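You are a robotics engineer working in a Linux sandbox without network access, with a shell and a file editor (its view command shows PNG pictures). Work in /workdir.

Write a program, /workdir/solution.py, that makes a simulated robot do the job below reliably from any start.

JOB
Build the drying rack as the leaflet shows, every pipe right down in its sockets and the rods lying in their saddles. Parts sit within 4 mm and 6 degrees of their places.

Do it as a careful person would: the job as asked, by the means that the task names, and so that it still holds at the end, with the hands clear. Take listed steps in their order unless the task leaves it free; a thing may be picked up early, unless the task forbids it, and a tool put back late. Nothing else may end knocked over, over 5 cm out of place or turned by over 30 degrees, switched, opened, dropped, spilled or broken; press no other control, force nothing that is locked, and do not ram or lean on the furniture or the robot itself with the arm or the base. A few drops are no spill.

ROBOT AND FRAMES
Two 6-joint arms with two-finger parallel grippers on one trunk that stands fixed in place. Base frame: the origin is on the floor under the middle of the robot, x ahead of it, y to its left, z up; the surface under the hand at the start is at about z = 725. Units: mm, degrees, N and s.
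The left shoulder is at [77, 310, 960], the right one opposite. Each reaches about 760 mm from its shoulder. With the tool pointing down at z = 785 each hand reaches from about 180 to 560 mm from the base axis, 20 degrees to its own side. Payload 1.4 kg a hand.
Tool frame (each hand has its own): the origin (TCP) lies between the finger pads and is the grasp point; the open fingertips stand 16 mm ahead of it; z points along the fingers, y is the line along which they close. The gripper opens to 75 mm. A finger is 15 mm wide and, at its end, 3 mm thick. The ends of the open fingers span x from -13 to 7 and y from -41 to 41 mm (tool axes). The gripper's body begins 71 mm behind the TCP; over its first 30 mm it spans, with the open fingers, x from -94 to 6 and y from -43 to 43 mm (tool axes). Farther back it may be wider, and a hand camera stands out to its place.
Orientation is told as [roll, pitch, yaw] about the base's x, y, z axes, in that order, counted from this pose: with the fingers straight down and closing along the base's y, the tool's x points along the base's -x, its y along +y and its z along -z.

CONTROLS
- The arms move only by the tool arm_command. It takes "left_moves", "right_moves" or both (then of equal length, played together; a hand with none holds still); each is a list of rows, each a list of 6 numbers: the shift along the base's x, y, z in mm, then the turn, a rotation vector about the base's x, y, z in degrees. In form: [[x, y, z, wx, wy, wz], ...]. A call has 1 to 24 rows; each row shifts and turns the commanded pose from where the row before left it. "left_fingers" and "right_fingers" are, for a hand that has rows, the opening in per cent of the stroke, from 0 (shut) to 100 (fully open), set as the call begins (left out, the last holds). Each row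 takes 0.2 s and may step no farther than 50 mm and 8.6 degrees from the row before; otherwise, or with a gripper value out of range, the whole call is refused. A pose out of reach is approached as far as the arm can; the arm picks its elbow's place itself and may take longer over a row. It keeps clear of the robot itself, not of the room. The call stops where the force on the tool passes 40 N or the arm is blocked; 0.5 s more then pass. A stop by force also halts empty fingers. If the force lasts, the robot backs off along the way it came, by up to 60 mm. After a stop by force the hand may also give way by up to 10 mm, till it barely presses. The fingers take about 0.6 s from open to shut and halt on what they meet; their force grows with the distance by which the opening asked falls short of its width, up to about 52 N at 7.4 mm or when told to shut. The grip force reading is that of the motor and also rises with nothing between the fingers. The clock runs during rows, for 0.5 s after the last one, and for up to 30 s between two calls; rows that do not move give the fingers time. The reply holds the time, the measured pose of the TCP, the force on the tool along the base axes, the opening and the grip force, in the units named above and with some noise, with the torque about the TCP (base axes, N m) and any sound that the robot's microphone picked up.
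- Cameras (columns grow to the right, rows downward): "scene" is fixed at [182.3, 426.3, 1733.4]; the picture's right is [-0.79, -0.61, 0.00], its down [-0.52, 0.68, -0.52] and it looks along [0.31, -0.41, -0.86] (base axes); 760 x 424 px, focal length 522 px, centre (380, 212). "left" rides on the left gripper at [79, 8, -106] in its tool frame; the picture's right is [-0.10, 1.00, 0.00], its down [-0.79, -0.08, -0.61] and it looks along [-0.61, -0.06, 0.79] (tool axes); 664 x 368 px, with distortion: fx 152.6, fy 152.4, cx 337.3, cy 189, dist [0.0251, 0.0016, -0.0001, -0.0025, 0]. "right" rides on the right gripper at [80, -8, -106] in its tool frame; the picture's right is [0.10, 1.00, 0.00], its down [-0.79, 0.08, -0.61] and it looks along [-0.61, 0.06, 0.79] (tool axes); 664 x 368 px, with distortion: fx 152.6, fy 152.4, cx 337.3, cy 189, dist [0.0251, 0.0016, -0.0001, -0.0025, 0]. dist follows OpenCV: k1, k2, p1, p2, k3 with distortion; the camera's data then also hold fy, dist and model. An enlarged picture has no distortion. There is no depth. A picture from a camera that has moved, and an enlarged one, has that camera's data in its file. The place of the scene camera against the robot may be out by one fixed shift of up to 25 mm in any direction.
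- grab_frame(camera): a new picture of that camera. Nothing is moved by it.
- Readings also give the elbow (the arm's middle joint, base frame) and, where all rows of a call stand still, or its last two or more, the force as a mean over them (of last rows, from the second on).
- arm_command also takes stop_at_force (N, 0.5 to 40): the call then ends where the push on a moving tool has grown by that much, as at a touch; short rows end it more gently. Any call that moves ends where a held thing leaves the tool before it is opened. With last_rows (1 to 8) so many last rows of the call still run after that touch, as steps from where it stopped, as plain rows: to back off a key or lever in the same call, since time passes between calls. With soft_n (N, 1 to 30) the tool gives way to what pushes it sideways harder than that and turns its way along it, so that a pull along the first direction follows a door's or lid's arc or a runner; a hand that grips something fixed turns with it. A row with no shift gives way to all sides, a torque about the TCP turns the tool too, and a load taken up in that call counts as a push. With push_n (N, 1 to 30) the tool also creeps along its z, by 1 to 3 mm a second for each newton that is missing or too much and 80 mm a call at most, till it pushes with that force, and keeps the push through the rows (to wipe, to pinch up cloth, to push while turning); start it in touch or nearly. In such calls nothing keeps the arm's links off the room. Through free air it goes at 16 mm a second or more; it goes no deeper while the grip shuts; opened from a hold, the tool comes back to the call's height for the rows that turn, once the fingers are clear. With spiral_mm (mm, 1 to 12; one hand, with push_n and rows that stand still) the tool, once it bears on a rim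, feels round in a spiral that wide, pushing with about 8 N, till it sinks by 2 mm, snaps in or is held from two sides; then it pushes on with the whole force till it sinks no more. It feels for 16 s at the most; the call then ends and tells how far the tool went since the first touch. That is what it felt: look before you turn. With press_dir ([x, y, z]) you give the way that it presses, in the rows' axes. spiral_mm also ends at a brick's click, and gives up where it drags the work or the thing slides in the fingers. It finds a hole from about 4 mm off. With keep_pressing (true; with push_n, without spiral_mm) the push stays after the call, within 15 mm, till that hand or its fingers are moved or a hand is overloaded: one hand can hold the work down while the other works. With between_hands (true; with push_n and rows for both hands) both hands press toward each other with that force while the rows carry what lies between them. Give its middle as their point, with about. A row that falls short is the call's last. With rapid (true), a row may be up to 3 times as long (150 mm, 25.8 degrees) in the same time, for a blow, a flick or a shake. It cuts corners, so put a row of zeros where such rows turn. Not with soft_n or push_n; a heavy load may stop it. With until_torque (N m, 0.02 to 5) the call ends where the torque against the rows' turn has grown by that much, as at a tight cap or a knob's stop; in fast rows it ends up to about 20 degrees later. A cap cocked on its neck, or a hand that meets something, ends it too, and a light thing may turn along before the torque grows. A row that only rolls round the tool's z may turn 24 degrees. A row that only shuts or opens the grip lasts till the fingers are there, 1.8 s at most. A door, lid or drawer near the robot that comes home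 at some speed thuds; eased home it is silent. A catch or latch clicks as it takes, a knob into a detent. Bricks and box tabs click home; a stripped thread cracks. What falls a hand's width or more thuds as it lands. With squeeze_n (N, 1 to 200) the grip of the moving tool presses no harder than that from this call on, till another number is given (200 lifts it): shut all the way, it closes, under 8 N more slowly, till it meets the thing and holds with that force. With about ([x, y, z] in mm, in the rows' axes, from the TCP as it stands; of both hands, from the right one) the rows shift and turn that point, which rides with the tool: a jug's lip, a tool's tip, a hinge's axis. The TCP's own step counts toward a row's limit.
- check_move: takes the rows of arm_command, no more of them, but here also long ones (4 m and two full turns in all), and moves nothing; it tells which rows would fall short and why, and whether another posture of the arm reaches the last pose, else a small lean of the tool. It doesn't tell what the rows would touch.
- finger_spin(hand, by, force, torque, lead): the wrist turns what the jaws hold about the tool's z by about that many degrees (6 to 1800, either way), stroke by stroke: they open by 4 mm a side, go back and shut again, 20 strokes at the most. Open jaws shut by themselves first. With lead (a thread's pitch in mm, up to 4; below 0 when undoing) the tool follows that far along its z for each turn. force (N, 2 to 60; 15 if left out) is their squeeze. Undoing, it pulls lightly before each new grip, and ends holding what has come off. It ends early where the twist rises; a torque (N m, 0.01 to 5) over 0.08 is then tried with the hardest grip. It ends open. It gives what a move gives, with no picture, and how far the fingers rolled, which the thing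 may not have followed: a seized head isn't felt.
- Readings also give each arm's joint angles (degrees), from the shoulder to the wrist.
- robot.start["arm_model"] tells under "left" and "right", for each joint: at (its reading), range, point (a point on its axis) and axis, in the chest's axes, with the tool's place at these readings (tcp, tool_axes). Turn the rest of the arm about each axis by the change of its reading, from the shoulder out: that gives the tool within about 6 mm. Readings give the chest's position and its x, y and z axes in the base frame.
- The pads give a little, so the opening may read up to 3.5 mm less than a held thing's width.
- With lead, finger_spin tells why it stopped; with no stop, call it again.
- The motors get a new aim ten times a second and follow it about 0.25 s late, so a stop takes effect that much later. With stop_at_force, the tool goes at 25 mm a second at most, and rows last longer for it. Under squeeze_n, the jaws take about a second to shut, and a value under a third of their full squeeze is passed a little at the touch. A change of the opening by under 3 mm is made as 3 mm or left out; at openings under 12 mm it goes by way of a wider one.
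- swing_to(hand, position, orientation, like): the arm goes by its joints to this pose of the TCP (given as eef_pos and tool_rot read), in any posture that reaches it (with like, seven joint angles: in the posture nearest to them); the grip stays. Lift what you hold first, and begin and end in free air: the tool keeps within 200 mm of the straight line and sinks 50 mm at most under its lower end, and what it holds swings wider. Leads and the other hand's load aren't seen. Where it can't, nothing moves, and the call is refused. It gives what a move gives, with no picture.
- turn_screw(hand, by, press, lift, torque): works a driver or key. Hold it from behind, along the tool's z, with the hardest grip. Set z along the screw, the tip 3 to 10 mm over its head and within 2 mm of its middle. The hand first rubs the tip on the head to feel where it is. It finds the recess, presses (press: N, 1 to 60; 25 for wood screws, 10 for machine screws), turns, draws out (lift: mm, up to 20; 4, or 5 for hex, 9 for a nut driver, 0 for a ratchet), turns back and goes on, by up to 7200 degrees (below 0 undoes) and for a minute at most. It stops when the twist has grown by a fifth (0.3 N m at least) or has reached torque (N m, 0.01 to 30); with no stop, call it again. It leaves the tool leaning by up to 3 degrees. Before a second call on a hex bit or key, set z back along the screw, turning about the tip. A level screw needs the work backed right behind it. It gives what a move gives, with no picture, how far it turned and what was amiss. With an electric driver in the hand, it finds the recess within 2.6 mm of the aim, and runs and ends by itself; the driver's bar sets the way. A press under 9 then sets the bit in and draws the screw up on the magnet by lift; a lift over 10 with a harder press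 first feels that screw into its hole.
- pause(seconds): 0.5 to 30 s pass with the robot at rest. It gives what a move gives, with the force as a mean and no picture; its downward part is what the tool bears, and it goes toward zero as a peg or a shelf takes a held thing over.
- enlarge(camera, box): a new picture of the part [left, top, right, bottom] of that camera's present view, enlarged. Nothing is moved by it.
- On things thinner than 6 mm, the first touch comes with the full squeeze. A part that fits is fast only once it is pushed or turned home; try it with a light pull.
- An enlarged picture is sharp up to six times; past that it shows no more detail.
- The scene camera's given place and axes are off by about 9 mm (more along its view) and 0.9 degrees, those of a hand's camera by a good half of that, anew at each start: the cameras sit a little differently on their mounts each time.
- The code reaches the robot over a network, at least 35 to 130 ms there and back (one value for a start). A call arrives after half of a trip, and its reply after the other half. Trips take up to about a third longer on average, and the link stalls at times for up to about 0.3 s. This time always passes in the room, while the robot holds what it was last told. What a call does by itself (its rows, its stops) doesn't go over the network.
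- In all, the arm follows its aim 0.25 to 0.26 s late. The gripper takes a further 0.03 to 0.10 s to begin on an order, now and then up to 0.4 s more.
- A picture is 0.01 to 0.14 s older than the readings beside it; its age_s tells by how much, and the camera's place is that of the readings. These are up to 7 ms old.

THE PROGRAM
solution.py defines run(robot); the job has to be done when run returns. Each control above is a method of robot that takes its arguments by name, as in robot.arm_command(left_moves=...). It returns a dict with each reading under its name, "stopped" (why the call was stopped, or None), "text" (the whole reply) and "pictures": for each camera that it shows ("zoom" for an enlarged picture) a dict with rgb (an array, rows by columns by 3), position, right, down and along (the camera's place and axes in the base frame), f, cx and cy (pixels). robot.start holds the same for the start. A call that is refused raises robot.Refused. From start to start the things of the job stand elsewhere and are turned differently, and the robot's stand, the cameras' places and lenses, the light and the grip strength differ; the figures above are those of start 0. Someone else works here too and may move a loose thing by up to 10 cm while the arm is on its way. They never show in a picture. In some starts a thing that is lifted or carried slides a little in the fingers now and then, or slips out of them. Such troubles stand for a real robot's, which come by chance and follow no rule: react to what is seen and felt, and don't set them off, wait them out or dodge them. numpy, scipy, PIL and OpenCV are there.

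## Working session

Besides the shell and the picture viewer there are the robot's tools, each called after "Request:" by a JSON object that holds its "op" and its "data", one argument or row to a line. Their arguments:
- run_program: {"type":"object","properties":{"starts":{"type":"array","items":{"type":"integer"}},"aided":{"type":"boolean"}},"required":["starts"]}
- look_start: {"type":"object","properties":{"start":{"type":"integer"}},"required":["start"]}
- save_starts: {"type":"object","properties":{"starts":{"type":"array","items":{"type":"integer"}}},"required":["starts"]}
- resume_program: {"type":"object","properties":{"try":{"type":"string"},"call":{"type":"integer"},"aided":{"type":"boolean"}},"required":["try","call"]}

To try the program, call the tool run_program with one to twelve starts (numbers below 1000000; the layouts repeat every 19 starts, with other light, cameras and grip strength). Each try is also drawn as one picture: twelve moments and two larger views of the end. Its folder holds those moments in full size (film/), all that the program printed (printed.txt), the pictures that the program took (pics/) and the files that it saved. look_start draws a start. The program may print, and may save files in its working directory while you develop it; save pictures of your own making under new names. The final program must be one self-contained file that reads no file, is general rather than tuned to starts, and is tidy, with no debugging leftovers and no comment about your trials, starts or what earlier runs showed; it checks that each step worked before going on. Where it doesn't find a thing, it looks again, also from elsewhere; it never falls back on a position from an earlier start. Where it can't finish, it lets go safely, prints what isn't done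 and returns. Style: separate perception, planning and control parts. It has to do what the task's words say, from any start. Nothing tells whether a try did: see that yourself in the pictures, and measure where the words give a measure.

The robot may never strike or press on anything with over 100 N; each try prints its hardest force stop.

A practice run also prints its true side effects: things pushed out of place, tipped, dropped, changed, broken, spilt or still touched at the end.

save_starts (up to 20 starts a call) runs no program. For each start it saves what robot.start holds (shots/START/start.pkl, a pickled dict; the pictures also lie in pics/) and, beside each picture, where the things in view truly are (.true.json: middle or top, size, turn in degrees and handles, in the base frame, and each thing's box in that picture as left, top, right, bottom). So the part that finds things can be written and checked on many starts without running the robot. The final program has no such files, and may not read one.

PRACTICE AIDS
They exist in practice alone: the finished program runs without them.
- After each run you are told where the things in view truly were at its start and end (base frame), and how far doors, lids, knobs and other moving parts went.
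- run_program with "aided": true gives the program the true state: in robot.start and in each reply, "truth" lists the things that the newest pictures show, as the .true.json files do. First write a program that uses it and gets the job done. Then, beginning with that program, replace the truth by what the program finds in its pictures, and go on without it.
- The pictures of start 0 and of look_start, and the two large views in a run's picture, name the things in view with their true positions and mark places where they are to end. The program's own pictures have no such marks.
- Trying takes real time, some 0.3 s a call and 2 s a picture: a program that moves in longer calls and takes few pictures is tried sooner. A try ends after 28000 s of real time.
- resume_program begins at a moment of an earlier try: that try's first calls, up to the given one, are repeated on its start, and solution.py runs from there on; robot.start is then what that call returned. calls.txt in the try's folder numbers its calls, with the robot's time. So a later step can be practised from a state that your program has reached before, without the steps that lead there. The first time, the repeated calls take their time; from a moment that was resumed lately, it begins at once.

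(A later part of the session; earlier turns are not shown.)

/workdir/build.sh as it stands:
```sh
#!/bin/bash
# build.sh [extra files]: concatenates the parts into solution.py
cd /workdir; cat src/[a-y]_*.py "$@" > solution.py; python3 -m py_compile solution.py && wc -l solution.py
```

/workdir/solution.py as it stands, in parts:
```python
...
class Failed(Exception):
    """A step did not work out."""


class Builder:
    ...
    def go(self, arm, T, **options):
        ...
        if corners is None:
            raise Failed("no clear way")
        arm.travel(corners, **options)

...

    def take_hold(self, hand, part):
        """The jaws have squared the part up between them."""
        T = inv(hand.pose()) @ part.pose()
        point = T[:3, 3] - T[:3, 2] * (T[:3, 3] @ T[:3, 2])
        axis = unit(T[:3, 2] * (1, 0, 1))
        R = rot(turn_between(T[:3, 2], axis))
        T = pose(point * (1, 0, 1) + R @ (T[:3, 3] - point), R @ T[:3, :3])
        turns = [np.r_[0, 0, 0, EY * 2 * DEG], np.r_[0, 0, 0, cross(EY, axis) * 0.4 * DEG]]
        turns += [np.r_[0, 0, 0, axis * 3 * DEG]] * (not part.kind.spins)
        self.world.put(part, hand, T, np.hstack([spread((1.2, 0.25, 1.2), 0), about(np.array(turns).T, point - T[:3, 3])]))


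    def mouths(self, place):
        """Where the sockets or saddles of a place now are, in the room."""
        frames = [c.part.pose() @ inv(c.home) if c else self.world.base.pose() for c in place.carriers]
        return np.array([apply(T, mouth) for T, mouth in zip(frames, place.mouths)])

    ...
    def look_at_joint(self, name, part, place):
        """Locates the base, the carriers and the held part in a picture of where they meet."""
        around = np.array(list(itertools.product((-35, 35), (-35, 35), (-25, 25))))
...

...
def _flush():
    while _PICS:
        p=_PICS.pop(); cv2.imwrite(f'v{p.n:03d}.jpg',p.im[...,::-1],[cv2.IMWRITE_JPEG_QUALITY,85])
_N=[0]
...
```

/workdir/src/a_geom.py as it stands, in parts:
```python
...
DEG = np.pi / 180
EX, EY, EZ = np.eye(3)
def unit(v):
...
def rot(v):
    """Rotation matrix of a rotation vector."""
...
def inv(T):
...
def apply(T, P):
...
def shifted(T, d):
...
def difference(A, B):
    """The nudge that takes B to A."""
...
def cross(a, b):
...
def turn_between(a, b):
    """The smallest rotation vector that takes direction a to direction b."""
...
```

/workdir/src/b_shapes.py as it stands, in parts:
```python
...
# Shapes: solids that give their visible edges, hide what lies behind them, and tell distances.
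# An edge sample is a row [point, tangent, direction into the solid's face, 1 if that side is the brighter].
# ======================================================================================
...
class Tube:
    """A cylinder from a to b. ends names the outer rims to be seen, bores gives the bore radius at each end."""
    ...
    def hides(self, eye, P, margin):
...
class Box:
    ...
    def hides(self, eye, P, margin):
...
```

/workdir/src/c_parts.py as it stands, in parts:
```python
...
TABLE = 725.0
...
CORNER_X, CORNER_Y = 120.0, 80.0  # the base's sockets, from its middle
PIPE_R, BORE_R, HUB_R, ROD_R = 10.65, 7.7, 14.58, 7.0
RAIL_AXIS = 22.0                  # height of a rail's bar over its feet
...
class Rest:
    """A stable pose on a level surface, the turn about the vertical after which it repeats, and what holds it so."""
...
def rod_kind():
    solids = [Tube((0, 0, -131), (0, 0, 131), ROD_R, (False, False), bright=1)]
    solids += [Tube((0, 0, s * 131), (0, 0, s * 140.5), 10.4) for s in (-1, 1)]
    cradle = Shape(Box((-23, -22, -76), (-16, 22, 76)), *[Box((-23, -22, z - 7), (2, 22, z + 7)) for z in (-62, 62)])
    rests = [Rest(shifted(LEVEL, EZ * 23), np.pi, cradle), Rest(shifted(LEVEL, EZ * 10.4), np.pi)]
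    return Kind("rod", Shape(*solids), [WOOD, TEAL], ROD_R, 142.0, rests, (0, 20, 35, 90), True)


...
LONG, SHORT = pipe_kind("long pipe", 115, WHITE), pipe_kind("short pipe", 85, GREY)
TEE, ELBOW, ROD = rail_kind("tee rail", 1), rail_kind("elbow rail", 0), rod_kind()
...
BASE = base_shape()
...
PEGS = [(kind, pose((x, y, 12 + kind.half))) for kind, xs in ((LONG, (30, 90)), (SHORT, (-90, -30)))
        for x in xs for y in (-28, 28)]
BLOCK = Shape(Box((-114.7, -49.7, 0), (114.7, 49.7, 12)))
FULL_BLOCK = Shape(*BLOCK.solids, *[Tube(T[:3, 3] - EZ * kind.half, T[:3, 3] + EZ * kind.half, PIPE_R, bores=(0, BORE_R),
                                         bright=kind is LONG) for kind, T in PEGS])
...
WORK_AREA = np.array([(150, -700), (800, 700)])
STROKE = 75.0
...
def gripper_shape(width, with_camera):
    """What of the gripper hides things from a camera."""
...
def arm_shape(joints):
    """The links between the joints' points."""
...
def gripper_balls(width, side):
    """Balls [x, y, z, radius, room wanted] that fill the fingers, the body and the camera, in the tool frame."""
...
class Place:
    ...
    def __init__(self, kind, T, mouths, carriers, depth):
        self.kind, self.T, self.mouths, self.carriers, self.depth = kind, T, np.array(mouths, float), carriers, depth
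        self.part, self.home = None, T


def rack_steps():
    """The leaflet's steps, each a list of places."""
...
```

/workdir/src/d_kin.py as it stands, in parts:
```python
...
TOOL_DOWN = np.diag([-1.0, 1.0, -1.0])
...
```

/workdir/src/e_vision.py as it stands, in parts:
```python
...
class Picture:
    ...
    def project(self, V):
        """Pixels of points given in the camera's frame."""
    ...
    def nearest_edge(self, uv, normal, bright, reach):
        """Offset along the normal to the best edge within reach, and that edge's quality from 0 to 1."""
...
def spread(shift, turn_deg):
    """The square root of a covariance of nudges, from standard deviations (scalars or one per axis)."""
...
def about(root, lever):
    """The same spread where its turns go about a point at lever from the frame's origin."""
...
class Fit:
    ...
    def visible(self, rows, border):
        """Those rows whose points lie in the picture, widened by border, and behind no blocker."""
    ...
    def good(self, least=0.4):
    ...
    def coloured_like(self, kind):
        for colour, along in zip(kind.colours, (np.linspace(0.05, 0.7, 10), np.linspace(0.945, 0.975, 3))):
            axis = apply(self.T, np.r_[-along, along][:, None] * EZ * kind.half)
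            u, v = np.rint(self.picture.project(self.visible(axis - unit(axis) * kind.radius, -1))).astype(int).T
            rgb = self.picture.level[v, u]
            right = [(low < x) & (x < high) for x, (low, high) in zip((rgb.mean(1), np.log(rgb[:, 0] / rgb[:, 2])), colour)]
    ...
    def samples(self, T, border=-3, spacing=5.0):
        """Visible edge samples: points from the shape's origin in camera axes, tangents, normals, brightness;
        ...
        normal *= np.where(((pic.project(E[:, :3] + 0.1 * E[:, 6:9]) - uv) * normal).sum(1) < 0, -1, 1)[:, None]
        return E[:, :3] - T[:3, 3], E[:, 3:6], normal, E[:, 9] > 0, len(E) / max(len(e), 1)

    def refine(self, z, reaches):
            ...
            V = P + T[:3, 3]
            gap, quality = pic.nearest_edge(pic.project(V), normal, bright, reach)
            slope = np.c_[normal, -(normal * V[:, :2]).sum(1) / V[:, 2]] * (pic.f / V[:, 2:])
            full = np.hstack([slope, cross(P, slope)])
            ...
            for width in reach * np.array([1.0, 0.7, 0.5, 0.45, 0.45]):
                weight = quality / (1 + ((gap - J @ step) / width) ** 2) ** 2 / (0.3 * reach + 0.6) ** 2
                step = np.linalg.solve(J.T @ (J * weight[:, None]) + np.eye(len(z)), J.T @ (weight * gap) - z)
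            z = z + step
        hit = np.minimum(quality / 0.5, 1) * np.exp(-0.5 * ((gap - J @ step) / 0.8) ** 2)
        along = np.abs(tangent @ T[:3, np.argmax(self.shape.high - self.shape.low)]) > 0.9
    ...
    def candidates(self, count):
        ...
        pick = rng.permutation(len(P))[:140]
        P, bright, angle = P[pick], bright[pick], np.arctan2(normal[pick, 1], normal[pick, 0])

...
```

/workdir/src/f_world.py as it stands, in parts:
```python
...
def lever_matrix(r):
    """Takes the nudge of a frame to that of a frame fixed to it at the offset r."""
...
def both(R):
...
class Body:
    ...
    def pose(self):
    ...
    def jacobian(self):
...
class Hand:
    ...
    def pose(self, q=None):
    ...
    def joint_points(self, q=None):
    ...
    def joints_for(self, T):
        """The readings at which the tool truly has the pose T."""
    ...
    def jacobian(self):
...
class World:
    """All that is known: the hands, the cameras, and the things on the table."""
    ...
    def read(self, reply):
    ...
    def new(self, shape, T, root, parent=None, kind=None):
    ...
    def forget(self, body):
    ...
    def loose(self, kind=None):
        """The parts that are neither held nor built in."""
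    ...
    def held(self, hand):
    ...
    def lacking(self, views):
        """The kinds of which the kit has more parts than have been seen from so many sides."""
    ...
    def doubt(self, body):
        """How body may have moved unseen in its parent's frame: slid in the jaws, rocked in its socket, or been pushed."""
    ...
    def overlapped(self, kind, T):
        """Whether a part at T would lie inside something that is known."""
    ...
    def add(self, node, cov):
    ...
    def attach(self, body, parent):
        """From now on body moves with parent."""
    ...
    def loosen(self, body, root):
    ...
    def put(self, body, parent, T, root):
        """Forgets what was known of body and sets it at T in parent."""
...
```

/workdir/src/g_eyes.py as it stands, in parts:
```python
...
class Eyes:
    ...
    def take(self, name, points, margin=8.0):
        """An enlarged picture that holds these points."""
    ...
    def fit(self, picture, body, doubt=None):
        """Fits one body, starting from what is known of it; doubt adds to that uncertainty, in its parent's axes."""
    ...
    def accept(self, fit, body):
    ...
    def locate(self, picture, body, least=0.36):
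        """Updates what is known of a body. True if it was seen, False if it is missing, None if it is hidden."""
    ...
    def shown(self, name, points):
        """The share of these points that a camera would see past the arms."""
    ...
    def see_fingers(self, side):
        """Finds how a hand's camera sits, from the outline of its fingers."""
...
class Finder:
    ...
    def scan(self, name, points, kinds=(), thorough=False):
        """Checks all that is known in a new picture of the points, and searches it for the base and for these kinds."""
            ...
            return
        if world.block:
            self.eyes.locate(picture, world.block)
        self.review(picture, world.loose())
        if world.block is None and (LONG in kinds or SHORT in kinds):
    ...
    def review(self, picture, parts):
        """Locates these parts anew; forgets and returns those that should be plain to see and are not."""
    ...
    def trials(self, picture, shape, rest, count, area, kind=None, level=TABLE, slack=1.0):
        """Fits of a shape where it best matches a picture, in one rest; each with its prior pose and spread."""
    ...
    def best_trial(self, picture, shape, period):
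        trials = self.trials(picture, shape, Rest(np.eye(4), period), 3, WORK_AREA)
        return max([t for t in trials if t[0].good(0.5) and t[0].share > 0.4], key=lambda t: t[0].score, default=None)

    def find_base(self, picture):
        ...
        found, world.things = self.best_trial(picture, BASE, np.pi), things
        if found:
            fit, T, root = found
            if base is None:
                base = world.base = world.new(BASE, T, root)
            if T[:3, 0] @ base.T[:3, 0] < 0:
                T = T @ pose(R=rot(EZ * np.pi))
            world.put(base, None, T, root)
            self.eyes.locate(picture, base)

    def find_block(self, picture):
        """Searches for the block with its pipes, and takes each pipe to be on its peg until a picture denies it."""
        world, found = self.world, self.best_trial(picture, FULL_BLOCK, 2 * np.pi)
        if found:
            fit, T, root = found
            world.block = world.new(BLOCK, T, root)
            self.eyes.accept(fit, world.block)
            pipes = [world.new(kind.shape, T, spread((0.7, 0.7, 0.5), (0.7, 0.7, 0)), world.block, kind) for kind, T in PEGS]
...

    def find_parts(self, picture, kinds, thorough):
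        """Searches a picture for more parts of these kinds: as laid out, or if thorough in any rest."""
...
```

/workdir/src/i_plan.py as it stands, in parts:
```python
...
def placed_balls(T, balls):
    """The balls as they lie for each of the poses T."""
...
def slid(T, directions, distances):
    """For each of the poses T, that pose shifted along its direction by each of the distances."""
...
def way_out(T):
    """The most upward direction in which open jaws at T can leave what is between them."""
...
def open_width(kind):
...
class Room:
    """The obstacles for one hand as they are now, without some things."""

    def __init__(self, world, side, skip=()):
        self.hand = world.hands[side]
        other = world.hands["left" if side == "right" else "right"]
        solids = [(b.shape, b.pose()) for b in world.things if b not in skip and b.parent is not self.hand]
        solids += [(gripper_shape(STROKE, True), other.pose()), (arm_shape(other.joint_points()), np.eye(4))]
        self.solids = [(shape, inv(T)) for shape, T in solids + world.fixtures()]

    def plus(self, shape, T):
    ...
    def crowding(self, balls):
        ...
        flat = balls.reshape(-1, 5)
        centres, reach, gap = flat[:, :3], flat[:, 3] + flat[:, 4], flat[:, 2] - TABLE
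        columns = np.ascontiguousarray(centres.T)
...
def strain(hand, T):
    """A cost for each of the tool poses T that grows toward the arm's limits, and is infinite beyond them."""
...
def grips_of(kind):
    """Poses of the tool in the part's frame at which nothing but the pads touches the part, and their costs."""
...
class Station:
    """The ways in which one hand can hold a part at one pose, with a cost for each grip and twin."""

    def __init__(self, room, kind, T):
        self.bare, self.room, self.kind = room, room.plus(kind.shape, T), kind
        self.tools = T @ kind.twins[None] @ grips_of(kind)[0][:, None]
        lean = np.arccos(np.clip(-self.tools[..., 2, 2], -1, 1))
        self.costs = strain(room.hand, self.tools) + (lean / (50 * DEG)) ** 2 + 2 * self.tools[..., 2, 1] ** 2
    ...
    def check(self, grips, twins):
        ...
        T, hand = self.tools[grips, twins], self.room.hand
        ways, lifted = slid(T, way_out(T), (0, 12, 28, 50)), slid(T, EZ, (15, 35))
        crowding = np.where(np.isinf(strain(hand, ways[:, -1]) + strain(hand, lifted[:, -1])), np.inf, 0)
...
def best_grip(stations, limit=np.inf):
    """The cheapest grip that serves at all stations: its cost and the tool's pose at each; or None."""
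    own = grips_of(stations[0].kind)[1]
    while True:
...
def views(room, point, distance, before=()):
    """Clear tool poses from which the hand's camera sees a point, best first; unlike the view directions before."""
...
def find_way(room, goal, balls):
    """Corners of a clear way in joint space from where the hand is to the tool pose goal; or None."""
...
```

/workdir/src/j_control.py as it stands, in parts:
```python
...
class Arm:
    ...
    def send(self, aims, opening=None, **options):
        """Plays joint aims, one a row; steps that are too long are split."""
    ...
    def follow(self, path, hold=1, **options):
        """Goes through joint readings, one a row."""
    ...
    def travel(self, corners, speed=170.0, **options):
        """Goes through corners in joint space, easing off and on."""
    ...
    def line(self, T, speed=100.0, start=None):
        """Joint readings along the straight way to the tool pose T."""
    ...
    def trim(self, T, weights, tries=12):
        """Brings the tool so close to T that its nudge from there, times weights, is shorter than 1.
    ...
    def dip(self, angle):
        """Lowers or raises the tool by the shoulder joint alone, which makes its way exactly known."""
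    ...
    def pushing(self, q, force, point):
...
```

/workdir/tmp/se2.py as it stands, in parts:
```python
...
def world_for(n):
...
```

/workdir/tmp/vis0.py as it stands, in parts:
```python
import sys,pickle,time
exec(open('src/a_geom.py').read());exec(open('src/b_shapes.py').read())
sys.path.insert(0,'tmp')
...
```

```bash
cd /workdir/tmp; cat > se7.py <<'E'
from se2 import *
ims=[]
for n,i in ((7,5),(2,5),(17,5),(4,5)):
    LOG,S,w,E=world_for(n);base,parts=truth_things(load_truth(n));e=LOG[i];p=set_view(w,S,e);z=3
    im=cv2.resize(p.rgb,None,fx=z,fy=z,interpolation=cv2.INTER_CUBIC);U=[]
    bs=[w.new(k.shape,T,spread((3,3,1),(0,1,1)),None,k) for k,T in parts if k is ROD]
    for b in bs:
        f=E.fit(p,b);P,t,nrm,br,_=f.samples(f.T);uv=p.project(P+f.T[:3,3]);gap,q=p.nearest_edge(uv,nrm,br,2);U.append(uv)
        al=np.abs(t@f.T[:3,2])>.9;print(n,round(f.score,2),round(f.weakest,2),f.coloured_like(ROD),'gap',np.median(gap[al&(q>0)]).round(2),np.median(gap[~al&(q>0)]).round(2),'q',np.percentile(q[al],[25,50,75]),(e['true']@f.T)[2,3].round(1))
        for u,g,qq in zip(uv,gap,q): cv2.circle(im,tuple(((u+.5)*z).astype(int)),1,(0,255,0) if qq>.25 and abs(g)<.8 else (255,255,0) if qq>0 else (255,0,0),-1)
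    U=np.vstack(U);lo=np.maximum(U.min(0)-15,0).astype(int)*z;hi=(U.max(0)+15).astype(int)*z;ims.append(im[lo[1]:hi[1],lo[0]:hi[0]][:520,:760])
montage(ims,'m.png',2)
E
python3 se7.py
```

```text
7 0.61 0.38 False gap 0.01 0.06 q [0.75 0.86 0.94] 748.0
7 0.59 0.37 False gap 0.08 -0.02 q [0.   0.87 0.92] 747.8
7 0.57 0.44 False gap 0.42 0.01 q [0.84 0.87 0.9 ] 747.7
2 0.61 0.41 False gap 0.46 0.07 q [0.83 0.86 0.89] 747.6
2 0.5 0.3 False gap 0.68 0.09 q [0.85 0.87 0.9 ] 747.6
2 0.48 0.3 False gap 0.28 -0.02 q [0.77 0.88 0.9 ] 747.9
17 0.42 0.27 False gap 0.15 0.05 q [0.   0.87 0.9 ] 748.1
17 0.4 0.24 False gap 0.3 0.36 q [0.   0.89 0.92] 748.1
17 0.42 0.23 True gap 0.12 0.01 q [0.   0.89 0.91] 748.0
4 0.44 0.35 False gap 0.15 -0.26 q [0.   0.82 0.87] 748.1
4 0.41 0.24 False gap 0.29 -0.03 q [0.   0.87 0.91] 748.1
4 0.42 0.25 False gap 0.43 -0.14 q [0.   0.88 0.9 ] 748.0
```

View /workdir/tmp/m.png

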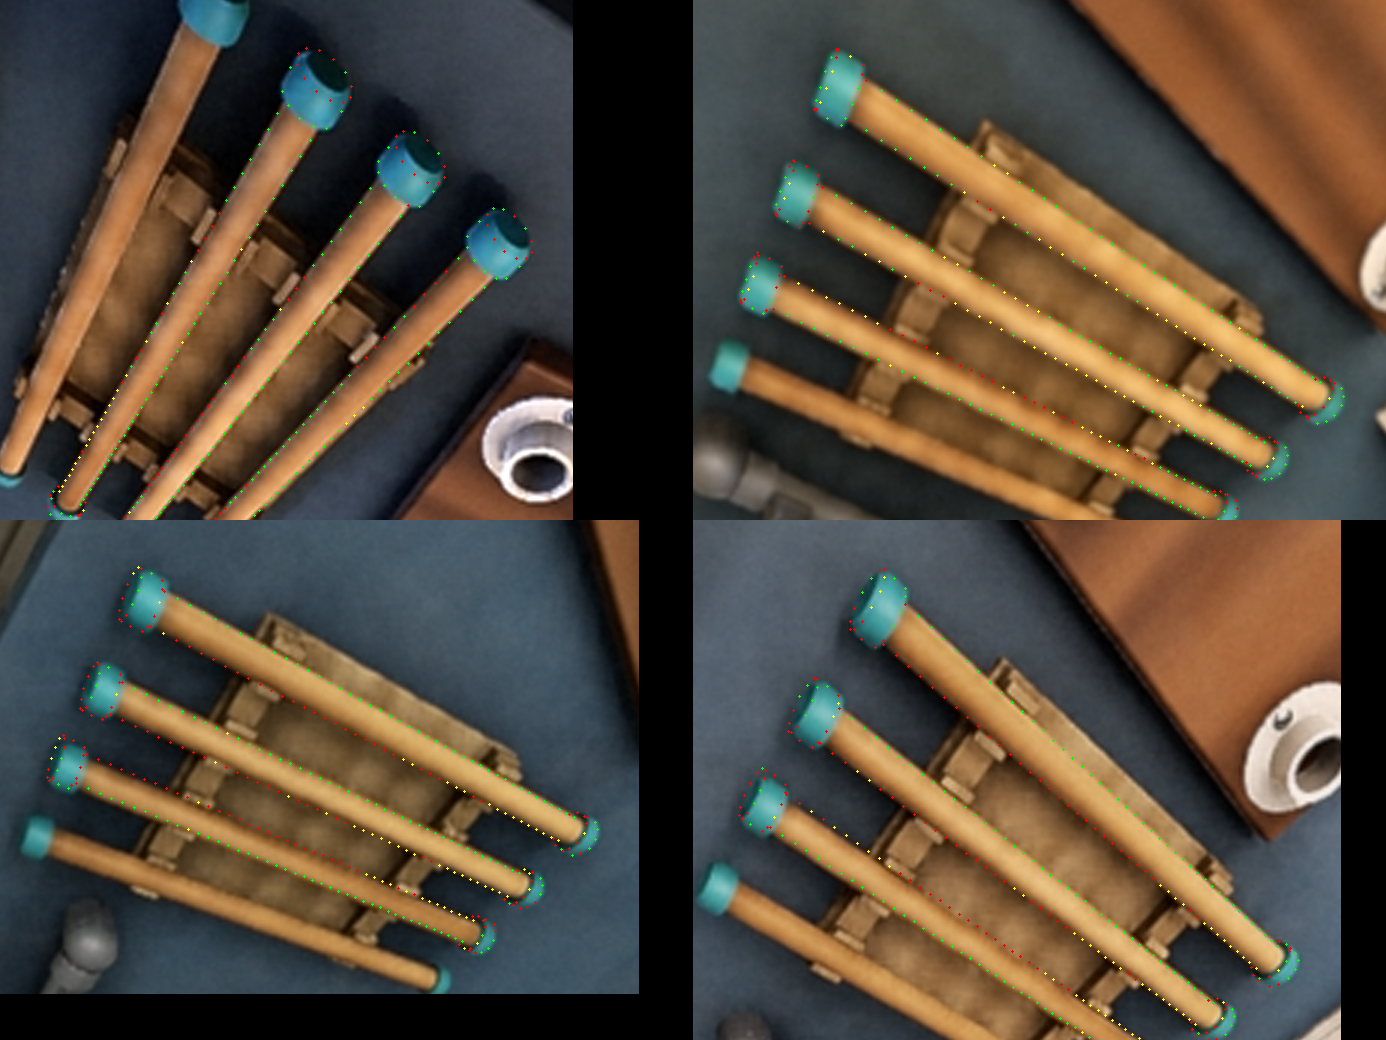

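```bash
cd /workdir; python3 - <<'E'
p='src/c_parts.py';s=open(p).read()
s=s.replace('''ROD_R, (False, False), bright=1)]
    solids += [Tube((0, 0, s * 131), (0, 0, s * 140.5), 10.4) for s in (-1, 1)]
''','''ROD_R, (False, False), bright=2)]
    for s in (-1, 1):
        solids += [Tube((0, 0, s * 131), (0, 0, s * 138.5), CAP_R),
                   Tube((0, 0, s * 138.5), (0, 0, s * 142), 7.6, (False, True), sides=False)]
''').replace('EZ * 10.4), np.pi)','EZ * CAP_R), np.pi)').replace('PIPE_R, BORE_R, HUB_R, ROD_R = 10.65, 7.7, 14.58, 7.0','PIPE_R, BORE_R, HUB_R, ROD_R, CAP_R = 10.65, 7.7, 14.58, 7.0, 10.4')
open(p,'w').write(s)
p='src/a_geom.py';s=open(p).read();open(p,'w').write(s)
import glob
for p in glob.glob('src/*.py'):
    s=open(p).read()
    s=s.replace("# An edge sample is a row [point, tangent, direction into the solid's face, 1 if that side is the brighter].","# An edge sample is a row [point, tangent, direction into the solid's face, bright]; bright is 1 if that\n# side is the brighter, and 2 if besides it darkens toward the edge, which then seems to lie further in.")
    open(p,'w').write(s)
p='src/e_vision.py';s=open(p).read()
s=s.replace('''        for colour, along in zip(kind.colours, (np.linspace(0.05, 0.7, 10), np.linspace(0.945, 0.975, 3))):
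            axis = apply(self.T, np.r_[-along, along][:, None] * EZ * kind.half)
            u, v = np.rint(self.picture.project(self.visible(axis - unit(axis) * kind.radius, -1))).astype(int).T
''','''        facing = unit(inv(self.T)[:3, 3] * (1, 1, 0))
        for colour, along, radius in zip(kind.colours, (np.linspace(0.05, 0.7, 10), np.linspace(0.945, 0.965, 3)),
                                         (kind.radius, CAP_R)):
            skin = apply(self.T, np.r_[-along, along][:, None] * EZ * kind.half + facing * radius)
            u, v = np.rint(self.picture.project(self.visible(skin, -1))).astype(int).T
''')
s=s.replace('normal, E[:, 9] > 0, len(E)','normal, E[:, 9], len(E)')
s=s.replace('''            gap, quality = pic.nearest_edge(pic.project(V), normal, bright, reach)
''','''            soft = np.where(bright > 1, 1.7, 1.0)
            gap, quality = pic.nearest_edge(pic.project(V) + normal * (soft[:, None] - 1), normal, bright > 0, reach)
''')
s=s.replace('weight = quality / (1 + ((gap - J @ step) / width) ** 2) ** 2 / (0.3 * reach + 0.6) ** 2','weight = quality / (1 + ((gap - J @ step) / width / soft) ** 2) ** 2 / ((0.3 * reach + 0.6) * soft) ** 2')
s=s.replace('((gap - J @ step) / 0.8) ** 2','((gap - J @ step) / (0.8 * soft)) ** 2').replace('P[pick], bright[pick], np','P[pick], bright[pick] > 0, np')
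open(p,'w').write(s)
E
cd tmp; sed -i 's/p.nearest_edge(uv,nrm,br,2)/p.nearest_edge(uv,nrm,br>0,2)/' se7.py; python3 se7.py; cat > se8.py <<'E'
from se2 import *
for n in (3,):
    LOG,S,w,E=world_for(n);base,parts=truth_things(load_truth(n));F=Finder(E);w.base=w.new(BASE,base,spread(0,0))
    for e in LOG[3:5]:
        p=set_view(w,S,e)
        print([(T[:2,3].round(),round(f.score,2),round(f.weakest,2),round(f.share,2)) for f,T,r in F.trials(p,FULL_BLOCK,Rest(np.eye(4),2*np.pi),3,WORK_AREA)],np.mean([T[:2,3] for k,T in parts if k in(LONG,SHORT)],0))
E
python3 se8.py
```

```text
7 0.59 0.44 True gap -0.17 -0.06 q [0.75 0.86 0.94] 748.3
7 0.66 0.44 True gap 0.59 -0.05 q [0.79 0.88 0.92] 748.1
7 0.76 0.5 True gap 0.69 -0.0 q [0.84 0.87 0.9 ] 748.0
2 0.74 0.43 True gap 0.56 0.19 q [0.82 0.86 0.9 ] 748.1
2 0.72 0.36 True gap 0.78 0.15 q [0.85 0.87 0.9 ] 748.1
2 0.68 0.37 True gap 0.84 0.34 q [0.82 0.88 0.91] 748.0
17 0.66 0.29 True gap 1.19 0.03 q [0.82 0.87 0.9 ] 747.8
17 0.65 0.28 True gap 1.26 0.06 q [0.88 0.89 0.91] 747.9
17 0.63 0.29 True gap 1.26 0.06 q [0.87 0.89 0.91] 747.9
4 0.67 0.39 True gap 1.18 -0.04 q [0.78 0.83 0.87] 748.0
4 0.66 0.31 True gap 1.13 -0.05 q [0.85 0.88 0.91] 748.0
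4 0.66 0.35 True gap 0.98 -0.03 q [0.83 0.88 0.91] 748.0
[(array([386., 212.]), 0.8, np.float64(0.8), 1.0), (array([326., 160.]), 0.27, np.float64(0.26), 0.78), (array([266., 220.]), 0.41, np.float64(0.4), 1.0)] [385.5 216. ]
[(array([322., 160.]), 0.31, np.float64(0.28), 0.76), (array([386., 212.]), 0.71, np.float64(0.71), 0.62), (array([386., 156.]), 0.31, np.float64(0.2), 0.64)] [385.5 216. ]
```

```bash
cd /workdir; python3 - <<'E'
p='src/g_eyes.py';s=open(p).read()
s=s.replace('''        if world.block:
            self.eyes.locate(picture, world.block)
''','''        if world.block and self.eyes.locate(picture, world.block) is False:
            world.forget(world.block)
            world.block = None
''')
a=s.index('        if found:\n            fit, T, root = found\n            world.block');b=s.index('    def find_parts')
s=s[:a]+'''        if found:
            fit, T, root = found
            block = world.new(BLOCK, T, root)
            self.eyes.accept(fit, block)
            pipes = [world.new(kind.shape, peg, spread((0.7, 0.7, 0.5), (0.7, 0.7, 0)), block, kind)
                     for kind, peg in PEGS if not world.overlapped(kind, block.T @ peg)]
            for pipe in pipes:
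                world.attach(pipe, None)
            gone = self.review(picture, pipes)
            if len(gone) < 2:
                world.block = block
            else:
                for body in {block, *pipes} - {*gone}:
                    world.forget(body)

'''+s[b:]
s=s.replace('t[0].good(0.5) and t[0].share > 0.4]','t[0].good(0.55) and t[0].share > 0.45]')
open(p,'w').write(s)

p='src/i_plan.py';s=open(p).read()
s=s.replace('''    def __init__(self, world, side, skip=()):
        self.hand = world.hands[side]
''','''    def __init__(self, world, side, skip=(), floor=TABLE):
        self.hand, self.floor = world.hands[side], floor
''').replace('flat[:, 2] - TABLE','flat[:, 2] - self.floor')
s=s.replace('''    def __init__(self, room, kind, T):
        self.bare, self.room, self.kind = room, room.plus(kind.shape, T), kind
        self.tools = T @ kind.twins[None] @ grips_of(kind)[0][:, None]
''','''    def __init__(self, room, kind, T, grip=None, way=way_out):
        self.bare, self.room, self.kind, self.way = room, room.plus(kind.shape, T), kind, way
        grips, self.grip_costs = grips_of(kind) if grip is None else (grip[None], np.zeros(1))
        self.tools = T @ kind.twins[None] @ grips[:, None]
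''').replace('slid(T, way_out(T), (0, 12','slid(T, self.way(T), (0, 12').replace('own = grips_of(stations[0].kind)[1]','own = stations[0].grip_costs')
s=s.replace('''    """The ways in which one hand can hold a part at one pose, with a cost for each grip and twin."""''','''    """The ways in which one hand can hold a part at one pose, with a cost for each grip (or the given one) and twin."""''')
s+='''def rest_pose(world, side, focus):
    """A clear pose for an idle hand: drawn in, far from the base, and out of the scene camera's sight of focus."""
    hand, room, eye = world.hands[side], Room(world, side, floor=TABLE + 200), world.cameras["scene"].pose()[:3, 3]
    outward, balls, options = 1 if side == "left" else -1, gripper_balls(STROKE, side), []
    for turn, reach, lean in itertools.product(range(0, 61, 10), (230, 290), (0, 15)):
        R = rot(EZ * outward * turn * DEG)
        T = pose(hand.kin.points[0] * (1, 1, 0) + R @ (reach, 0, 1030), R @ rot(-EY * lean * DEG) @ TOOL_DOWN)
        q = hand.joints_for(T)
        hidden = arm_shape(hand.joint_points(q)).hides(eye, focus, 20)
        hidden |= gripper_shape(STROKE, True).hides(apply(inv(T), eye), apply(inv(T), focus), 20)
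        options.append((strain(hand, T) + 30 * room.along([q], balls + (0, 0, 0, 0, 15)) + 3 * hidden.mean() - turn / 40, T))
    return min(options, key=lambda option: option[0])[1]


class Joint:
    """A held part and the place where it is to go: their geometry as now known."""

    def __init__(self, world, part, place):
        self.base, self.hand, self.part, self.place = world.base, part.parent, part, place
        self.carriers = [c.part for c in place.carriers if c]

    def mouths(self):
        """Where the sockets or saddles are, in the room."""
        frames = [c.part.pose() @ inv(c.home) if c else self.base.pose() for c in self.place.carriers]
        return np.array([apply(T, mouth) for T, mouth in zip(frames, self.place.mouths)])

    def seat(self):
        """The pose that the part is to have, given where its carriers are."""
        base, mouths = self.base.pose(), self.mouths()
        drawn = apply(base, self.place.mouths)
        R = rot(turn_between(drawn[1] - drawn[0], mouths[1] - mouths[0])) if len(mouths) > 1 else np.eye(3)
        return pose(mouths.mean(0), R) @ pose(-drawn.mean(0)) @ base @ self.place.home

    def tool(self, height):
        """The tool's pose with the part's feet at that height over the mouths."""
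        return shifted(self.seat() @ inv(self.part.T), EZ * (height + self.place.depth))

    def gaps(self):
        """From each mouth to the foot that is to enter it."""
        return apply(self.part.pose() @ inv(self.place.home), self.place.mouths - EZ * self.place.depth) - self.mouths()

    def surroundings(self):
        around = np.array(list(itertools.product((-35, 35), (-35, 35), (-25, 25))))
        return np.vstack([*(self.mouths()[:, None] + around), apply(self.part.pose(), self.part.shape.corners)])

    def hover(self, height, aside):
        """The tool's pose from which the shoulder joint alone lowers the part into its mouths, the weights of
        a miss from there, and that joint's turn per mm down."""
        hand, mouths = self.hand, self.mouths()
        entry = shifted(self.tool(-0.5), self.base.pose()[:3, :2] @ aside)
        q = hand.joints_for(entry)
        shoulder = hand.kin.jacobian(q + hand.offsets)[:, 1]
        levers = [lever_matrix(m - entry[:3, 3]) for m in mouths]
        rise = np.mean(levers, 0)[2]
        rate = -1 / (rise @ shoulder)
        landed = np.eye(6) + np.outer(shoulder, rise) * rate
        rows = [lever[:2] @ landed / (0.55 * len(mouths) ** 0.5) for lever in levers]
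        rows += [landed[3:5] / (1.2 * DEG), [(levers[0] - levers[-1])[2] @ landed / 1.5, rise / (0.5 * height)]]
        q[1] -= rate * (height + 0.5)
        return hand.pose(q), np.vstack(rows), rate


'''
open(p,'w').write(s)
E
cat > src/k_job.py <<'E'
# ======================================================================================
# Skills: looking round, picking up and fitting parts, each with its checks.
# ======================================================================================

class Failed(Exception):
    """A step did not work out."""


def square(point, half):
    return np.array(point) + [(x, y, 0) for x in (-half, half) for y in (-half, half)]


class Worker:
    HOVER = 5.5
    # Aims for one try after another at a mouth, as shares of its play.
    ASIDES = [(0, 0), (0, 0), (1, 0), (-1, 0), (0, 1), (0, -1), (0, 0)]
    SPOTS = [np.array([x, y, TABLE]) for y in (110, -110, 330, -330, 530, -530) for x in (370, 580)]

    def __init__(self, robot):
        self.world = World(robot.start)
        self.eyes = Eyes(robot, self.world)
        self.finder = Finder(self.eyes)
        self.arms = {side: Arm(robot, hand) for side, hand in self.world.hands.items()}
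        self.parked, self.calibrated = set(), set()

    def other(self, arm):
        return self.arms["left" if arm.side == "right" else "right"]

    def go(self, arm, T, alone=True, **options):
        """Travels to a tool pose by a clear way; if alone, the other arm makes room first."""
        if alone:
            self.park(self.other(arm))
        self.parked.discard(arm)
        balls, part = gripper_balls(options.get("opening", arm.hand.width), arm.side), self.world.held(arm.hand)
        if part:
            balls = np.vstack([balls, placed_balls(part.T, part.kind.balls)])
        corners = find_way(Room(self.world, arm.side), T, balls)
        if corners is None:
            raise Failed("no clear way")
        arm.travel(corners, **options)
        if np.linalg.norm(arm.hand.pose()[:3, 3] - T[:3, 3]) > 25:
            raise Failed("the arm fell short")

    def park(self, arm):
        if arm not in self.parked:
            middle = self.world.base.pose()[:3, 3] if self.world.base else (470, 30, TABLE)
            focus = np.vstack([square(middle + EZ * z, half) for z in (0, 150) for half in (40, 120)])
            self.go(arm, rest_pose(self.world, arm.side, focus), alone=False)
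            self.parked.add(arm)

    def go_to_view(self, arm, point, distance, before, opening=STROKE):
        """Takes a hand's camera to where it sees a point, from another side than those in the list before."""
        self.park(self.other(arm))
        for T in views(Room(self.world, arm.side, floor=TABLE + 140), point, distance, before)[:4]:
            try:
                self.go(arm, T, opening=opening)
            except Failed:
                continue
            before.append(unit(point - arm.hand.camera.pose()[:3, 3]))
            return True
        return False

    def free_arm(self, point):
        """The empty-handed arm that is nearest to a point, ready for use."""
        arms = [arm for arm in self.arms.values() if not self.world.held(arm.hand)]
        arm = min(arms, key=lambda a: abs(a.kin.points[0, 1] - point[1]))
        self.calibrate(arm)
        return arm

    def calibrate(self, arm):
        """Learns how a hand and its camera truly stand, from its fingers and from the base."""
        seen, before = 0, []
        for opening in (STROKE, 35, 50, STROKE, 35):
            if arm not in self.calibrated and self.go_to_view(arm, self.world.base.pose()[:3, 3], 390, before, opening):
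                fingers = self.eyes.see_fingers(arm.side)
                base, = self.eyes.look(arm.side, [self.world.base])
                if base is False:
                    self.finder.scan(arm.side, square(self.world.base.pose()[:3, 3], 250))
                seen += bool(fingers and base)
                if seen == 2:
                    self.calibrated.add(arm)
        if arm not in self.calibrated:
            raise Failed(f"the {arm.side} hand's camera could not be calibrated")

    def find_base(self):
        middle = np.array([470, 30, TABLE])
        self.finder.scan("scene", square(middle, 300))
        if self.world.base is None:
            for arm in self.arms.values():
                self.park(arm)
            self.finder.scan("scene", square(middle, 300))
        for spot in self.SPOTS[:8]:
            arm = self.arms["left" if spot[1] > 0 else "right"]
            if self.world.base is None and self.go_to_view(arm, spot, 430, []):
                self.eyes.see_fingers(arm.side)
                self.finder.scan(arm.side, square(spot, 250))
        if self.world.base is None:
            raise Failed("the base was not found")

    def survey(self, near=None):
        """Looks round until every part has been seen from two sides. near is where one went missing."""
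        world, thorough = self.world, near is not None
        spots = sorted(self.SPOTS + [near], key=lambda p: np.linalg.norm((p - near)[:2])) if thorough else list(self.SPOTS)
        for spot in spots[:1] if thorough else [(470, y, TABLE) for y in (0, 400, -400)]:
            if world.lacking(1):
                self.finder.scan("scene", square(spot, 260), world.lacking(1), thorough)
        tried = {}
        while world.lacking(2):
            unsure = [b for b in world.loose() if len(b.seen_from) < 2 and len(tried.setdefault(b, [])) < 2]
            if not unsure and not spots or len(tried) > 40:
                break
            point, before = (unsure[0].pose()[:3, 3], tried[unsure[0]]) if unsure else (spots.pop(0), [])
            arm = self.free_arm(point)
            if self.go_to_view(arm, point, 400, before):
                self.finder.scan(arm.side, square(point, 190), world.lacking(2), thorough)
            else:
                before.append(EZ)
        for body in world.loose():
            if not body.seen_from or len(body.seen_from) < 2 and body.kind not in world.lacking(2):
                world.forget(body)

    def see_part(self, arm, part):
        """Locates a loose part and its neighbours from close by; fails if one of them has gone."""
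        picture, centre = self.eyes.take(arm.side, apply(part.pose(), part.shape.corners), 20), part.pose()[:3, 3]
        if not self.eyes.locate(picture, part):
            self.world.forget(part)
            raise Lost(part.kind, centre)

    def pick(self, arm, part, T):
        hand, grip = arm.hand, inv(part.pose()) @ T
        self.go(arm, shifted(T, way_out(T) * 50), opening=open_width(part.kind))
        for distance, speed in ((22, 50), (0, 40)):
            self.see_part(arm, part)
            T = part.pose() @ grip
            arm.follow(arm.line(shifted(T, way_out(T) * distance), speed), hold=2)
        self.grasp(arm, part, T)
        arm.follow(arm.line(shifted(hand.pose(), EZ * 35), 40), hold=2)
        self.check_hold(arm)
        self.eyes.look(arm.side, [part])

    def grasp(self, arm, part, T):
        """Centres the open jaws on a part and shuts them."""
        arm.trim(T, np.diag(1 / np.array([3, 1.0, 3, 2 * DEG, 3 * DEG, 2 * DEG])) @ both(T[:3, :3].T), 5)
        arm.grip(0, rows=6)
        if part.holder:
            self.world.holders.append((part.holder, part.pose()))
        self.world.take_hold(arm.hand, part)
        self.check_hold(arm)

    def check_hold(self, arm):
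        """Fails if the jaws' opening shows that they do not hold the part that they should."""
        part = self.world.held(arm.hand)
        if part and not -4.5 < arm.hand.width - 2 * part.kind.radius < 2:
            self.world.forget(part)
            raise Lost(part.kind, part.pose()[:3, 3])

    def watch(self, arm, joint, scene=False):
        """Locates the base, the carriers and the held part in a picture of where they meet."""
        self.check_hold(arm)
        bodies, points = [self.world.base] + joint.carriers + [joint.part], joint.surroundings()
        seen = self.eyes.look(arm.side, bodies, points)
        if scene and self.eyes.shown("scene", np.vstack([points, *[joint.mouths()] * 8])) > 0.4:
            seen = [a or b or a for a, b in zip(seen, self.eyes.look("scene", bodies, points))]
        if not all(seen[1:] if joint.carriers else seen):
            raise Failed("a joint could not be seen")

    def insert(self, arm, place):
        """Sets the held part into its place and presses it home."""
        world, part = self.world, self.world.held(arm.hand)
        joint = Joint(world, part, place)
        found = best_grip([Station(Room(world, arm.side), part.kind, world.base.pose() @ place.T, inv(part.T))])
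        if found is None:
            raise Failed("the place cannot be reached with this grip")
        place.home = inv(world.base.pose()) @ found[1][0] @ part.T
        self.go(arm, joint.tool(25))
        for aside in np.array(self.ASIDES) * place.play:
            for body in joint.carriers + [part]:
                world.loosen(body, world.doubt(body) * 0.25)
            self.watch(arm, joint, scene=True)
            arm.follow(arm.line(joint.hover(self.HOVER, aside)[0], 30), hold=2)
            for look in range(3):
                self.watch(arm, joint)
                T, weights, rate = joint.hover(self.HOVER, aside)
                miss = np.linalg.norm(weights @ difference(T, arm.hand.pose()))
                if arm.trim(T, weights, 8) and miss < 4:
                    break
            if self.lower(arm, joint, rate):
                return joint
            arm.follow(arm.line(joint.tool(22), 30), hold=2)
        raise Failed("the part did not go in")

    def lower(self, arm, joint, rate):
        """Lowers a hovering part step by step and presses on it; tells whether it went all the way."""
        depth = joint.place.depth
        arm.dip(rate * (joint.gaps()[:, 2].mean() + 7.5))
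        if joint.gaps()[:, 2].max() > -3:
            return False
        arm.follow(arm.line(joint.tool(-13), 25), hold=2)
        if joint.gaps()[:, 2].max() > -8:
            return False
        arm.follow(arm.line(joint.tool(-depth - 1), 25), hold=1)
        for force in (6, 10, 1):
            arm.send([arm.pushing(arm.hand.q, -EZ * force, joint.mouths().mean(0))] * 3)
        self.check_hold(arm)
        return joint.gaps()[:, 2].max() < 6 - depth

    def let_go(self, arm, way=way_out):
        """Opens the jaws and backs them off the part."""
        part = self.world.held(arm.hand)
        arm.grip(open_width(part.kind))
        self.world.attach(part, None)
        T = arm.hand.pose()
        arm.follow(arm.line(shifted(T, way(T) * 50), 50), hold=2)


class Lost(Failed):
    """A part is not where it should be."""

    def __init__(self, kind, point):
        super().__init__(f"a {kind.name} went missing")
        self.point = np.array([point[0], point[1], TABLE])


# ======================================================================================
# The job: the leaflet's steps in their order.
# ======================================================================================

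class Job:
    MISHAPS = 25

    def __init__(self, robot):
        self.worker, self.steps = Worker(robot), rack_steps()
        self.world, self.eyes, self.arms = self.worker.world, self.worker.eyes, self.worker.arms

    def open_places(self):
        """The places of the present step that are still empty, the farthest from the robot first."""
        for step in self.steps:
            places = [place for place in step if place.part is None]
            if places:
                return sorted(places, key=lambda place: -(self.world.base.pose() @ place.T)[0, 3])
        return []

    def choose(self, place):
        """The arm, the part and the grip with which a place is best filled."""
        world, best = self.world, (np.inf,)
        for part, arm in itertools.product(world.loose(place.kind), self.arms.values()):
            room = Room(world, arm.side, [part], other_arm=False)
            start = Station(room, part.kind, part.pose())
            if np.isfinite(start.costs).any():
                found = best_grip([start, Station(room, part.kind, world.base.pose() @ place.T)], best[0])
                if found:
                    best = found[0], arm, part, found[1][0]
        if len(best) == 1:
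            raise Failed(f"no {place.kind.name} can be brought to its place")
        return best[1:]

    def fill(self, place):
        worker, world = self.worker, self.world
        arm = next((arm for arm in self.arms.values() if world.held(arm.hand)), None)
        if arm is None:
            arm, part, T = self.choose(place)
            grip = inv(part.pose()) @ T
            worker.calibrate(arm)
            worker.pick(arm, part, part.pose() @ grip)
        joint = worker.insert(arm, place)
        seat = inv(world.base.pose()) @ joint.seat()
        worker.let_go(arm)
        world.put(joint.part, world.base, seat, spread((0.8, 0.8, 2), 0.8))
        place.part = joint.part
        self.verify(arm, place)

    def verify(self, arm, place):
        part = place.part
        bodies = [self.world.base] + [c.part for c in place.carriers if c] + [part]
        points = apply(part.pose(), part.shape.corners)
        self.eyes.look(arm.side, bodies, points)
        if self.eyes.shown("scene", points) > 0.4:
            self.eyes.look("scene", bodies, points)

    def recover(self, trouble):
        """Backs the hands off and finds out how things stand."""
        lost = trouble.point if isinstance(trouble, Lost) else None
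        for arm in self.arms.values():
            if arm not in self.worker.parked:
                try:
                    self.worker.check_hold(arm)
                except Lost as loss:
                    lost = loss.point
                if not self.world.held(arm.hand):
                    arm.grip(max(arm.hand.width + 6, 40))
                T = arm.hand.pose()
                arm.follow(arm.line(shifted(T, EZ * 40), 40), hold=2)
        if lost is not None:
            self.worker.survey(lost)

    def run(self):
        worker = self.worker
        worker.find_base()
        worker.survey()
        trouble = None
        for _ in range(self.MISHAPS):
            try:
                if trouble:
                    self.recover(trouble)
                while self.open_places():
                    self.fill(self.open_places()[0])
                break
            except (Failed, Stopped) as error:
                trouble = error
                print("trouble:", error)
        for arm in self.arms.values():
            worker.park(arm)


def run(robot):
    Job(robot).run()
E
python3 - <<'E'
p='/workdir/src/f_world.py';s=open(p).read()
s=s.rstrip()+'''

    def take_hold(self, hand, part):
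        """The jaws have shut on a part and squared it up between them."""
        T = inv(hand.pose()) @ part.pose()
        point = T[:3, 3] - T[:3, 2] * (T[:3, 3] @ T[:3, 2])
        axis = unit(T[:3, 2] * (1, 0, 1))
        R = rot(turn_between(T[:3, 2], axis))
        T = pose(point * (1, 0, 1) + R @ (T[:3, 3] - point), R @ T[:3, :3])
        turns = [np.r_[0, 0, 0, EY * 2 * DEG], np.r_[0, 0, 0, cross(EY, axis) * 0.4 * DEG]]
        turns += [np.r_[0, 0, 0, axis * 3 * DEG]] * (not part.kind.spins)
        self.put(part, hand, T, np.hstack([spread((1.2, 0.25, 1.2), 0), about(np.array(turns).T, point - T[:3, 3])]))
        part.holder = None


'''
open(p,'w').write(s)
p='/workdir/src/i_plan.py';s=open(p).read()
s=s.replace('skip=(), floor=TABLE):','skip=(), floor=TABLE, other_arm=True):').replace('''(arm_shape(other.joint_points()), np.eye(4))]
''','''(arm_shape(other.joint_points()), np.eye(4))] * other_arm
''');open(p,'w').write(s)
p='/workdir/src/c_parts.py';s=open(p).read()
s=s.replace('''        self.part, self.home = None, T
''','''        self.part, self.home, self.play = None, T, (4.0 if kind is ROD else 2.0, 2.0)
''');open(p,'w').write(s)
E
cat > tmp/dev.py <<'E'


# ---------------- development wrappers ----------------
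import pickle, time as _time, traceback as _tb, builtins as _bi
np.set_printoptions(precision=1,suppress=True,linewidth=250)
U6=np.r_[1,1,1,DEG,DEG,DEG]
_LOG=open('log.txt','w');_W=[None];_PICS=[];_N=[0];_CALL=[0,0.]
def log(*a): _bi.print(f'[{_CALL[0]} {_CALL[1]:.0f}s]',*a,file=_LOG,flush=True)
def print(*a): log('PRINT',*a);_bi.print(f'[{_CALL[0]}]',*a)
def _name(w,b): return b.kind.name+'#%d'%w.nodes.index(b) if b.kind else 'base' if b is w.base else 'fingers' if isinstance(b.parent,Hand) else 'block' if b is w.block else 'trial'
def _flush():
    while _PICS:
        p=_PICS.pop(); cv2.imwrite(f'v{p.n:03d}.jpg',p.im[...,::-1],[cv2.IMWRITE_JPEG_QUALITY,80])
def _wrap(cls,name,before=None,after=None):
    f=getattr(cls,name)
    def g(self,*a,**k):
        if before: before(self,*a,**k)
        r=f(self,*a,**k)
        if after: after(r,self,*a,**k)
        return r
    setattr(cls,name,g)
def _taken(p,self,*a,**k): _flush();_N[0]+=1;p.n=_N[0];p.im=p.rgb.copy();_PICS.append(p)
_wrap(Eyes,'take',None,_taken)
def _fitted(f,self,picture,body,doubt=None):
    nm=_name(self.world,body)
    if nm=='trial' or f.count==0: return
    C=self.world.cameras[picture.name].pose(); d=both(C[:3,:3])@difference(f.T,f.guess)/U6
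    log(f'   v{picture.n} {picture.name[0]} f{picture.f:.0f} {nm}{"?" if doubt is not None else ""} s{f.score:.2f} w{f.weakest:.2f} n{f.count} sh{f.share:.2f} z{np.linalg.norm(f.z):.1f} d{d}')
    if doubt is None:
        for u in picture.project(f.samples(f.guess,spacing=12)[0]+f.guess[:3,3]): cv2.circle(picture.im,(int(u[0]*8),int(u[1]*8)),5,(255,255,0),-1,cv2.LINE_AA,3)
_wrap(Eyes,'fit',None,_fitted)
def _acc(self,f,body):
    for u in f.picture.project(f.samples(f.T,spacing=7)[0]+f.T[:3,3]): cv2.circle(f.picture.im,(int(u[0]*8),int(u[1]*8)),5,(255,0,255),-1,cv2.LINE_AA,3)
    if not body.seen_from: log(f'   v{f.picture.n} NEW',_name(self.world,body),f's{f.score:.2f} w{f.weakest:.2f}',(self.world.cameras[f.picture.name].pose()@f.T)[:3,3])
_wrap(Eyes,'accept',_acc)
_wrap(World,'forget',lambda w,b:log('   FORGET',_name(w,b),b.pose()[:3,3]) if b.kind or b.seen_from else None)
_wrap(Worker,'survey',lambda s,*a:log('SURVEY',a),lambda r,s,*a:log('SURVEYED',[(_name(s.world,b),len(b.seen_from),*b.pose()[:3,3].round().astype(int).tolist()) for b in s.world.things],'ends',s.world.right_end,s.world.back_end))
_lean=lambda T:round(np.degrees(np.arccos(-T[2,2])))
_wrap(Worker,'pick',lambda s,arm,part,T:log('PICK',arm.side,_name(s.world,part),part.pose()[:3,3],'lean',_lean(T),'grip',(inv(T)@part.pose())[:3,3]),lambda r,s,arm,part,T:log('  picked w',arm.hand.width,part.T[:3,3]))
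_wrap(Worker,'insert',lambda s,arm,place:log('INSERT',arm.side,place.kind.name,place.T[:3,3],(s.world.base.pose()@place.T)[:3,3]))
_wrap(Worker,'lower',lambda s,arm,j,rate:log('  LOWER lean',_lean(arm.hand.pose()),j.gaps().ravel(),j.part.T[:3,3]),lambda r,s,arm,j,rate:log('  ->',r,j.gaps().ravel(),arm.reply[arm.side+'_force']))
_wrap(Arm,'trim',lambda s,T,W,*a:setattr(s,'_m',(np.linalg.norm(W@difference(T,s.hand.pose())),_CALL[0])),lambda r,s,T,W,*a:log(f'  trim {s._m[0]:.1f} -> {np.linalg.norm(W@difference(T,s.hand.pose())):.1f} in',_CALL[0]-s._m[1]))
_wrap(Arm,'dip',None,lambda r,s,a:log('  dipped',s.hand.pose()[:3,3],s.reply[s.side+'_force']))
_wrap(Job,'verify',None,lambda r,s,arm,place:log('  VERIFY',r,difference(place.part.T,place.home)/U6 if place.part else None))
_wrap(Job,'recover',lambda s,t:log('RECOVER',repr(t),''.join(_tb.format_tb(t.__traceback__)[-4:]).replace('\n',' ')[-500:]))
class _Robot:
    def __init__(self,r): self._r=r;self.start=r.start;self.Refused=r.Refused
    def __getattr__(self,n):
        def f(**k):
            r=getattr(self._r,n)(**k);_CALL[0]+=1;_CALL[1]=r.get('time_s',_CALL[1])
            if r.get('stopped'): log('STOPPED',r['text'][:400].replace('\n',' '))
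            elif 'sound' in r['text'] or 'hear' in r['text']: log('SOUND',[l for l in r['text'].split('\n') if 'sound' in l or 'hear' in l])
            return r
        return f
_run=run
def run(robot):
    try: _run(_Robot(robot))
    except Exception:
        log(_tb.format_exc());_bi.print(_tb.format_exc()[-400:])
    finally:
        _flush();log('END cpu',round(_time.process_time()))
E
./build.sh tmp/dev.py; cat > tmp/fake.py <<'E'
from lib import *
st=pickle.load(open('/workdir/shots/6/start.pkl','rb'));w=World(st)
for s in w.hands:
    t=time.time();T=rest_pose(w,s,square((470,30,TABLE),100));print(T[:3,3],time.time()-t,find_way(Room(w,s),T,gripper_balls(75,s)))
E
cd tmp; python3 fake.py
```

```text
1984 solution.py
[ 205.26  551.04 1030.  ] 0.1936204433441162 [array([-0.87,  0.06,  1.79,  1.29,  1.58, -0.85]), array([-1.05,  0.01,  1.6 ,  1.27,  1.57,  0.  ])]
[ 276.27 -378.78 1030.  ] 0.18079876899719238 None
```

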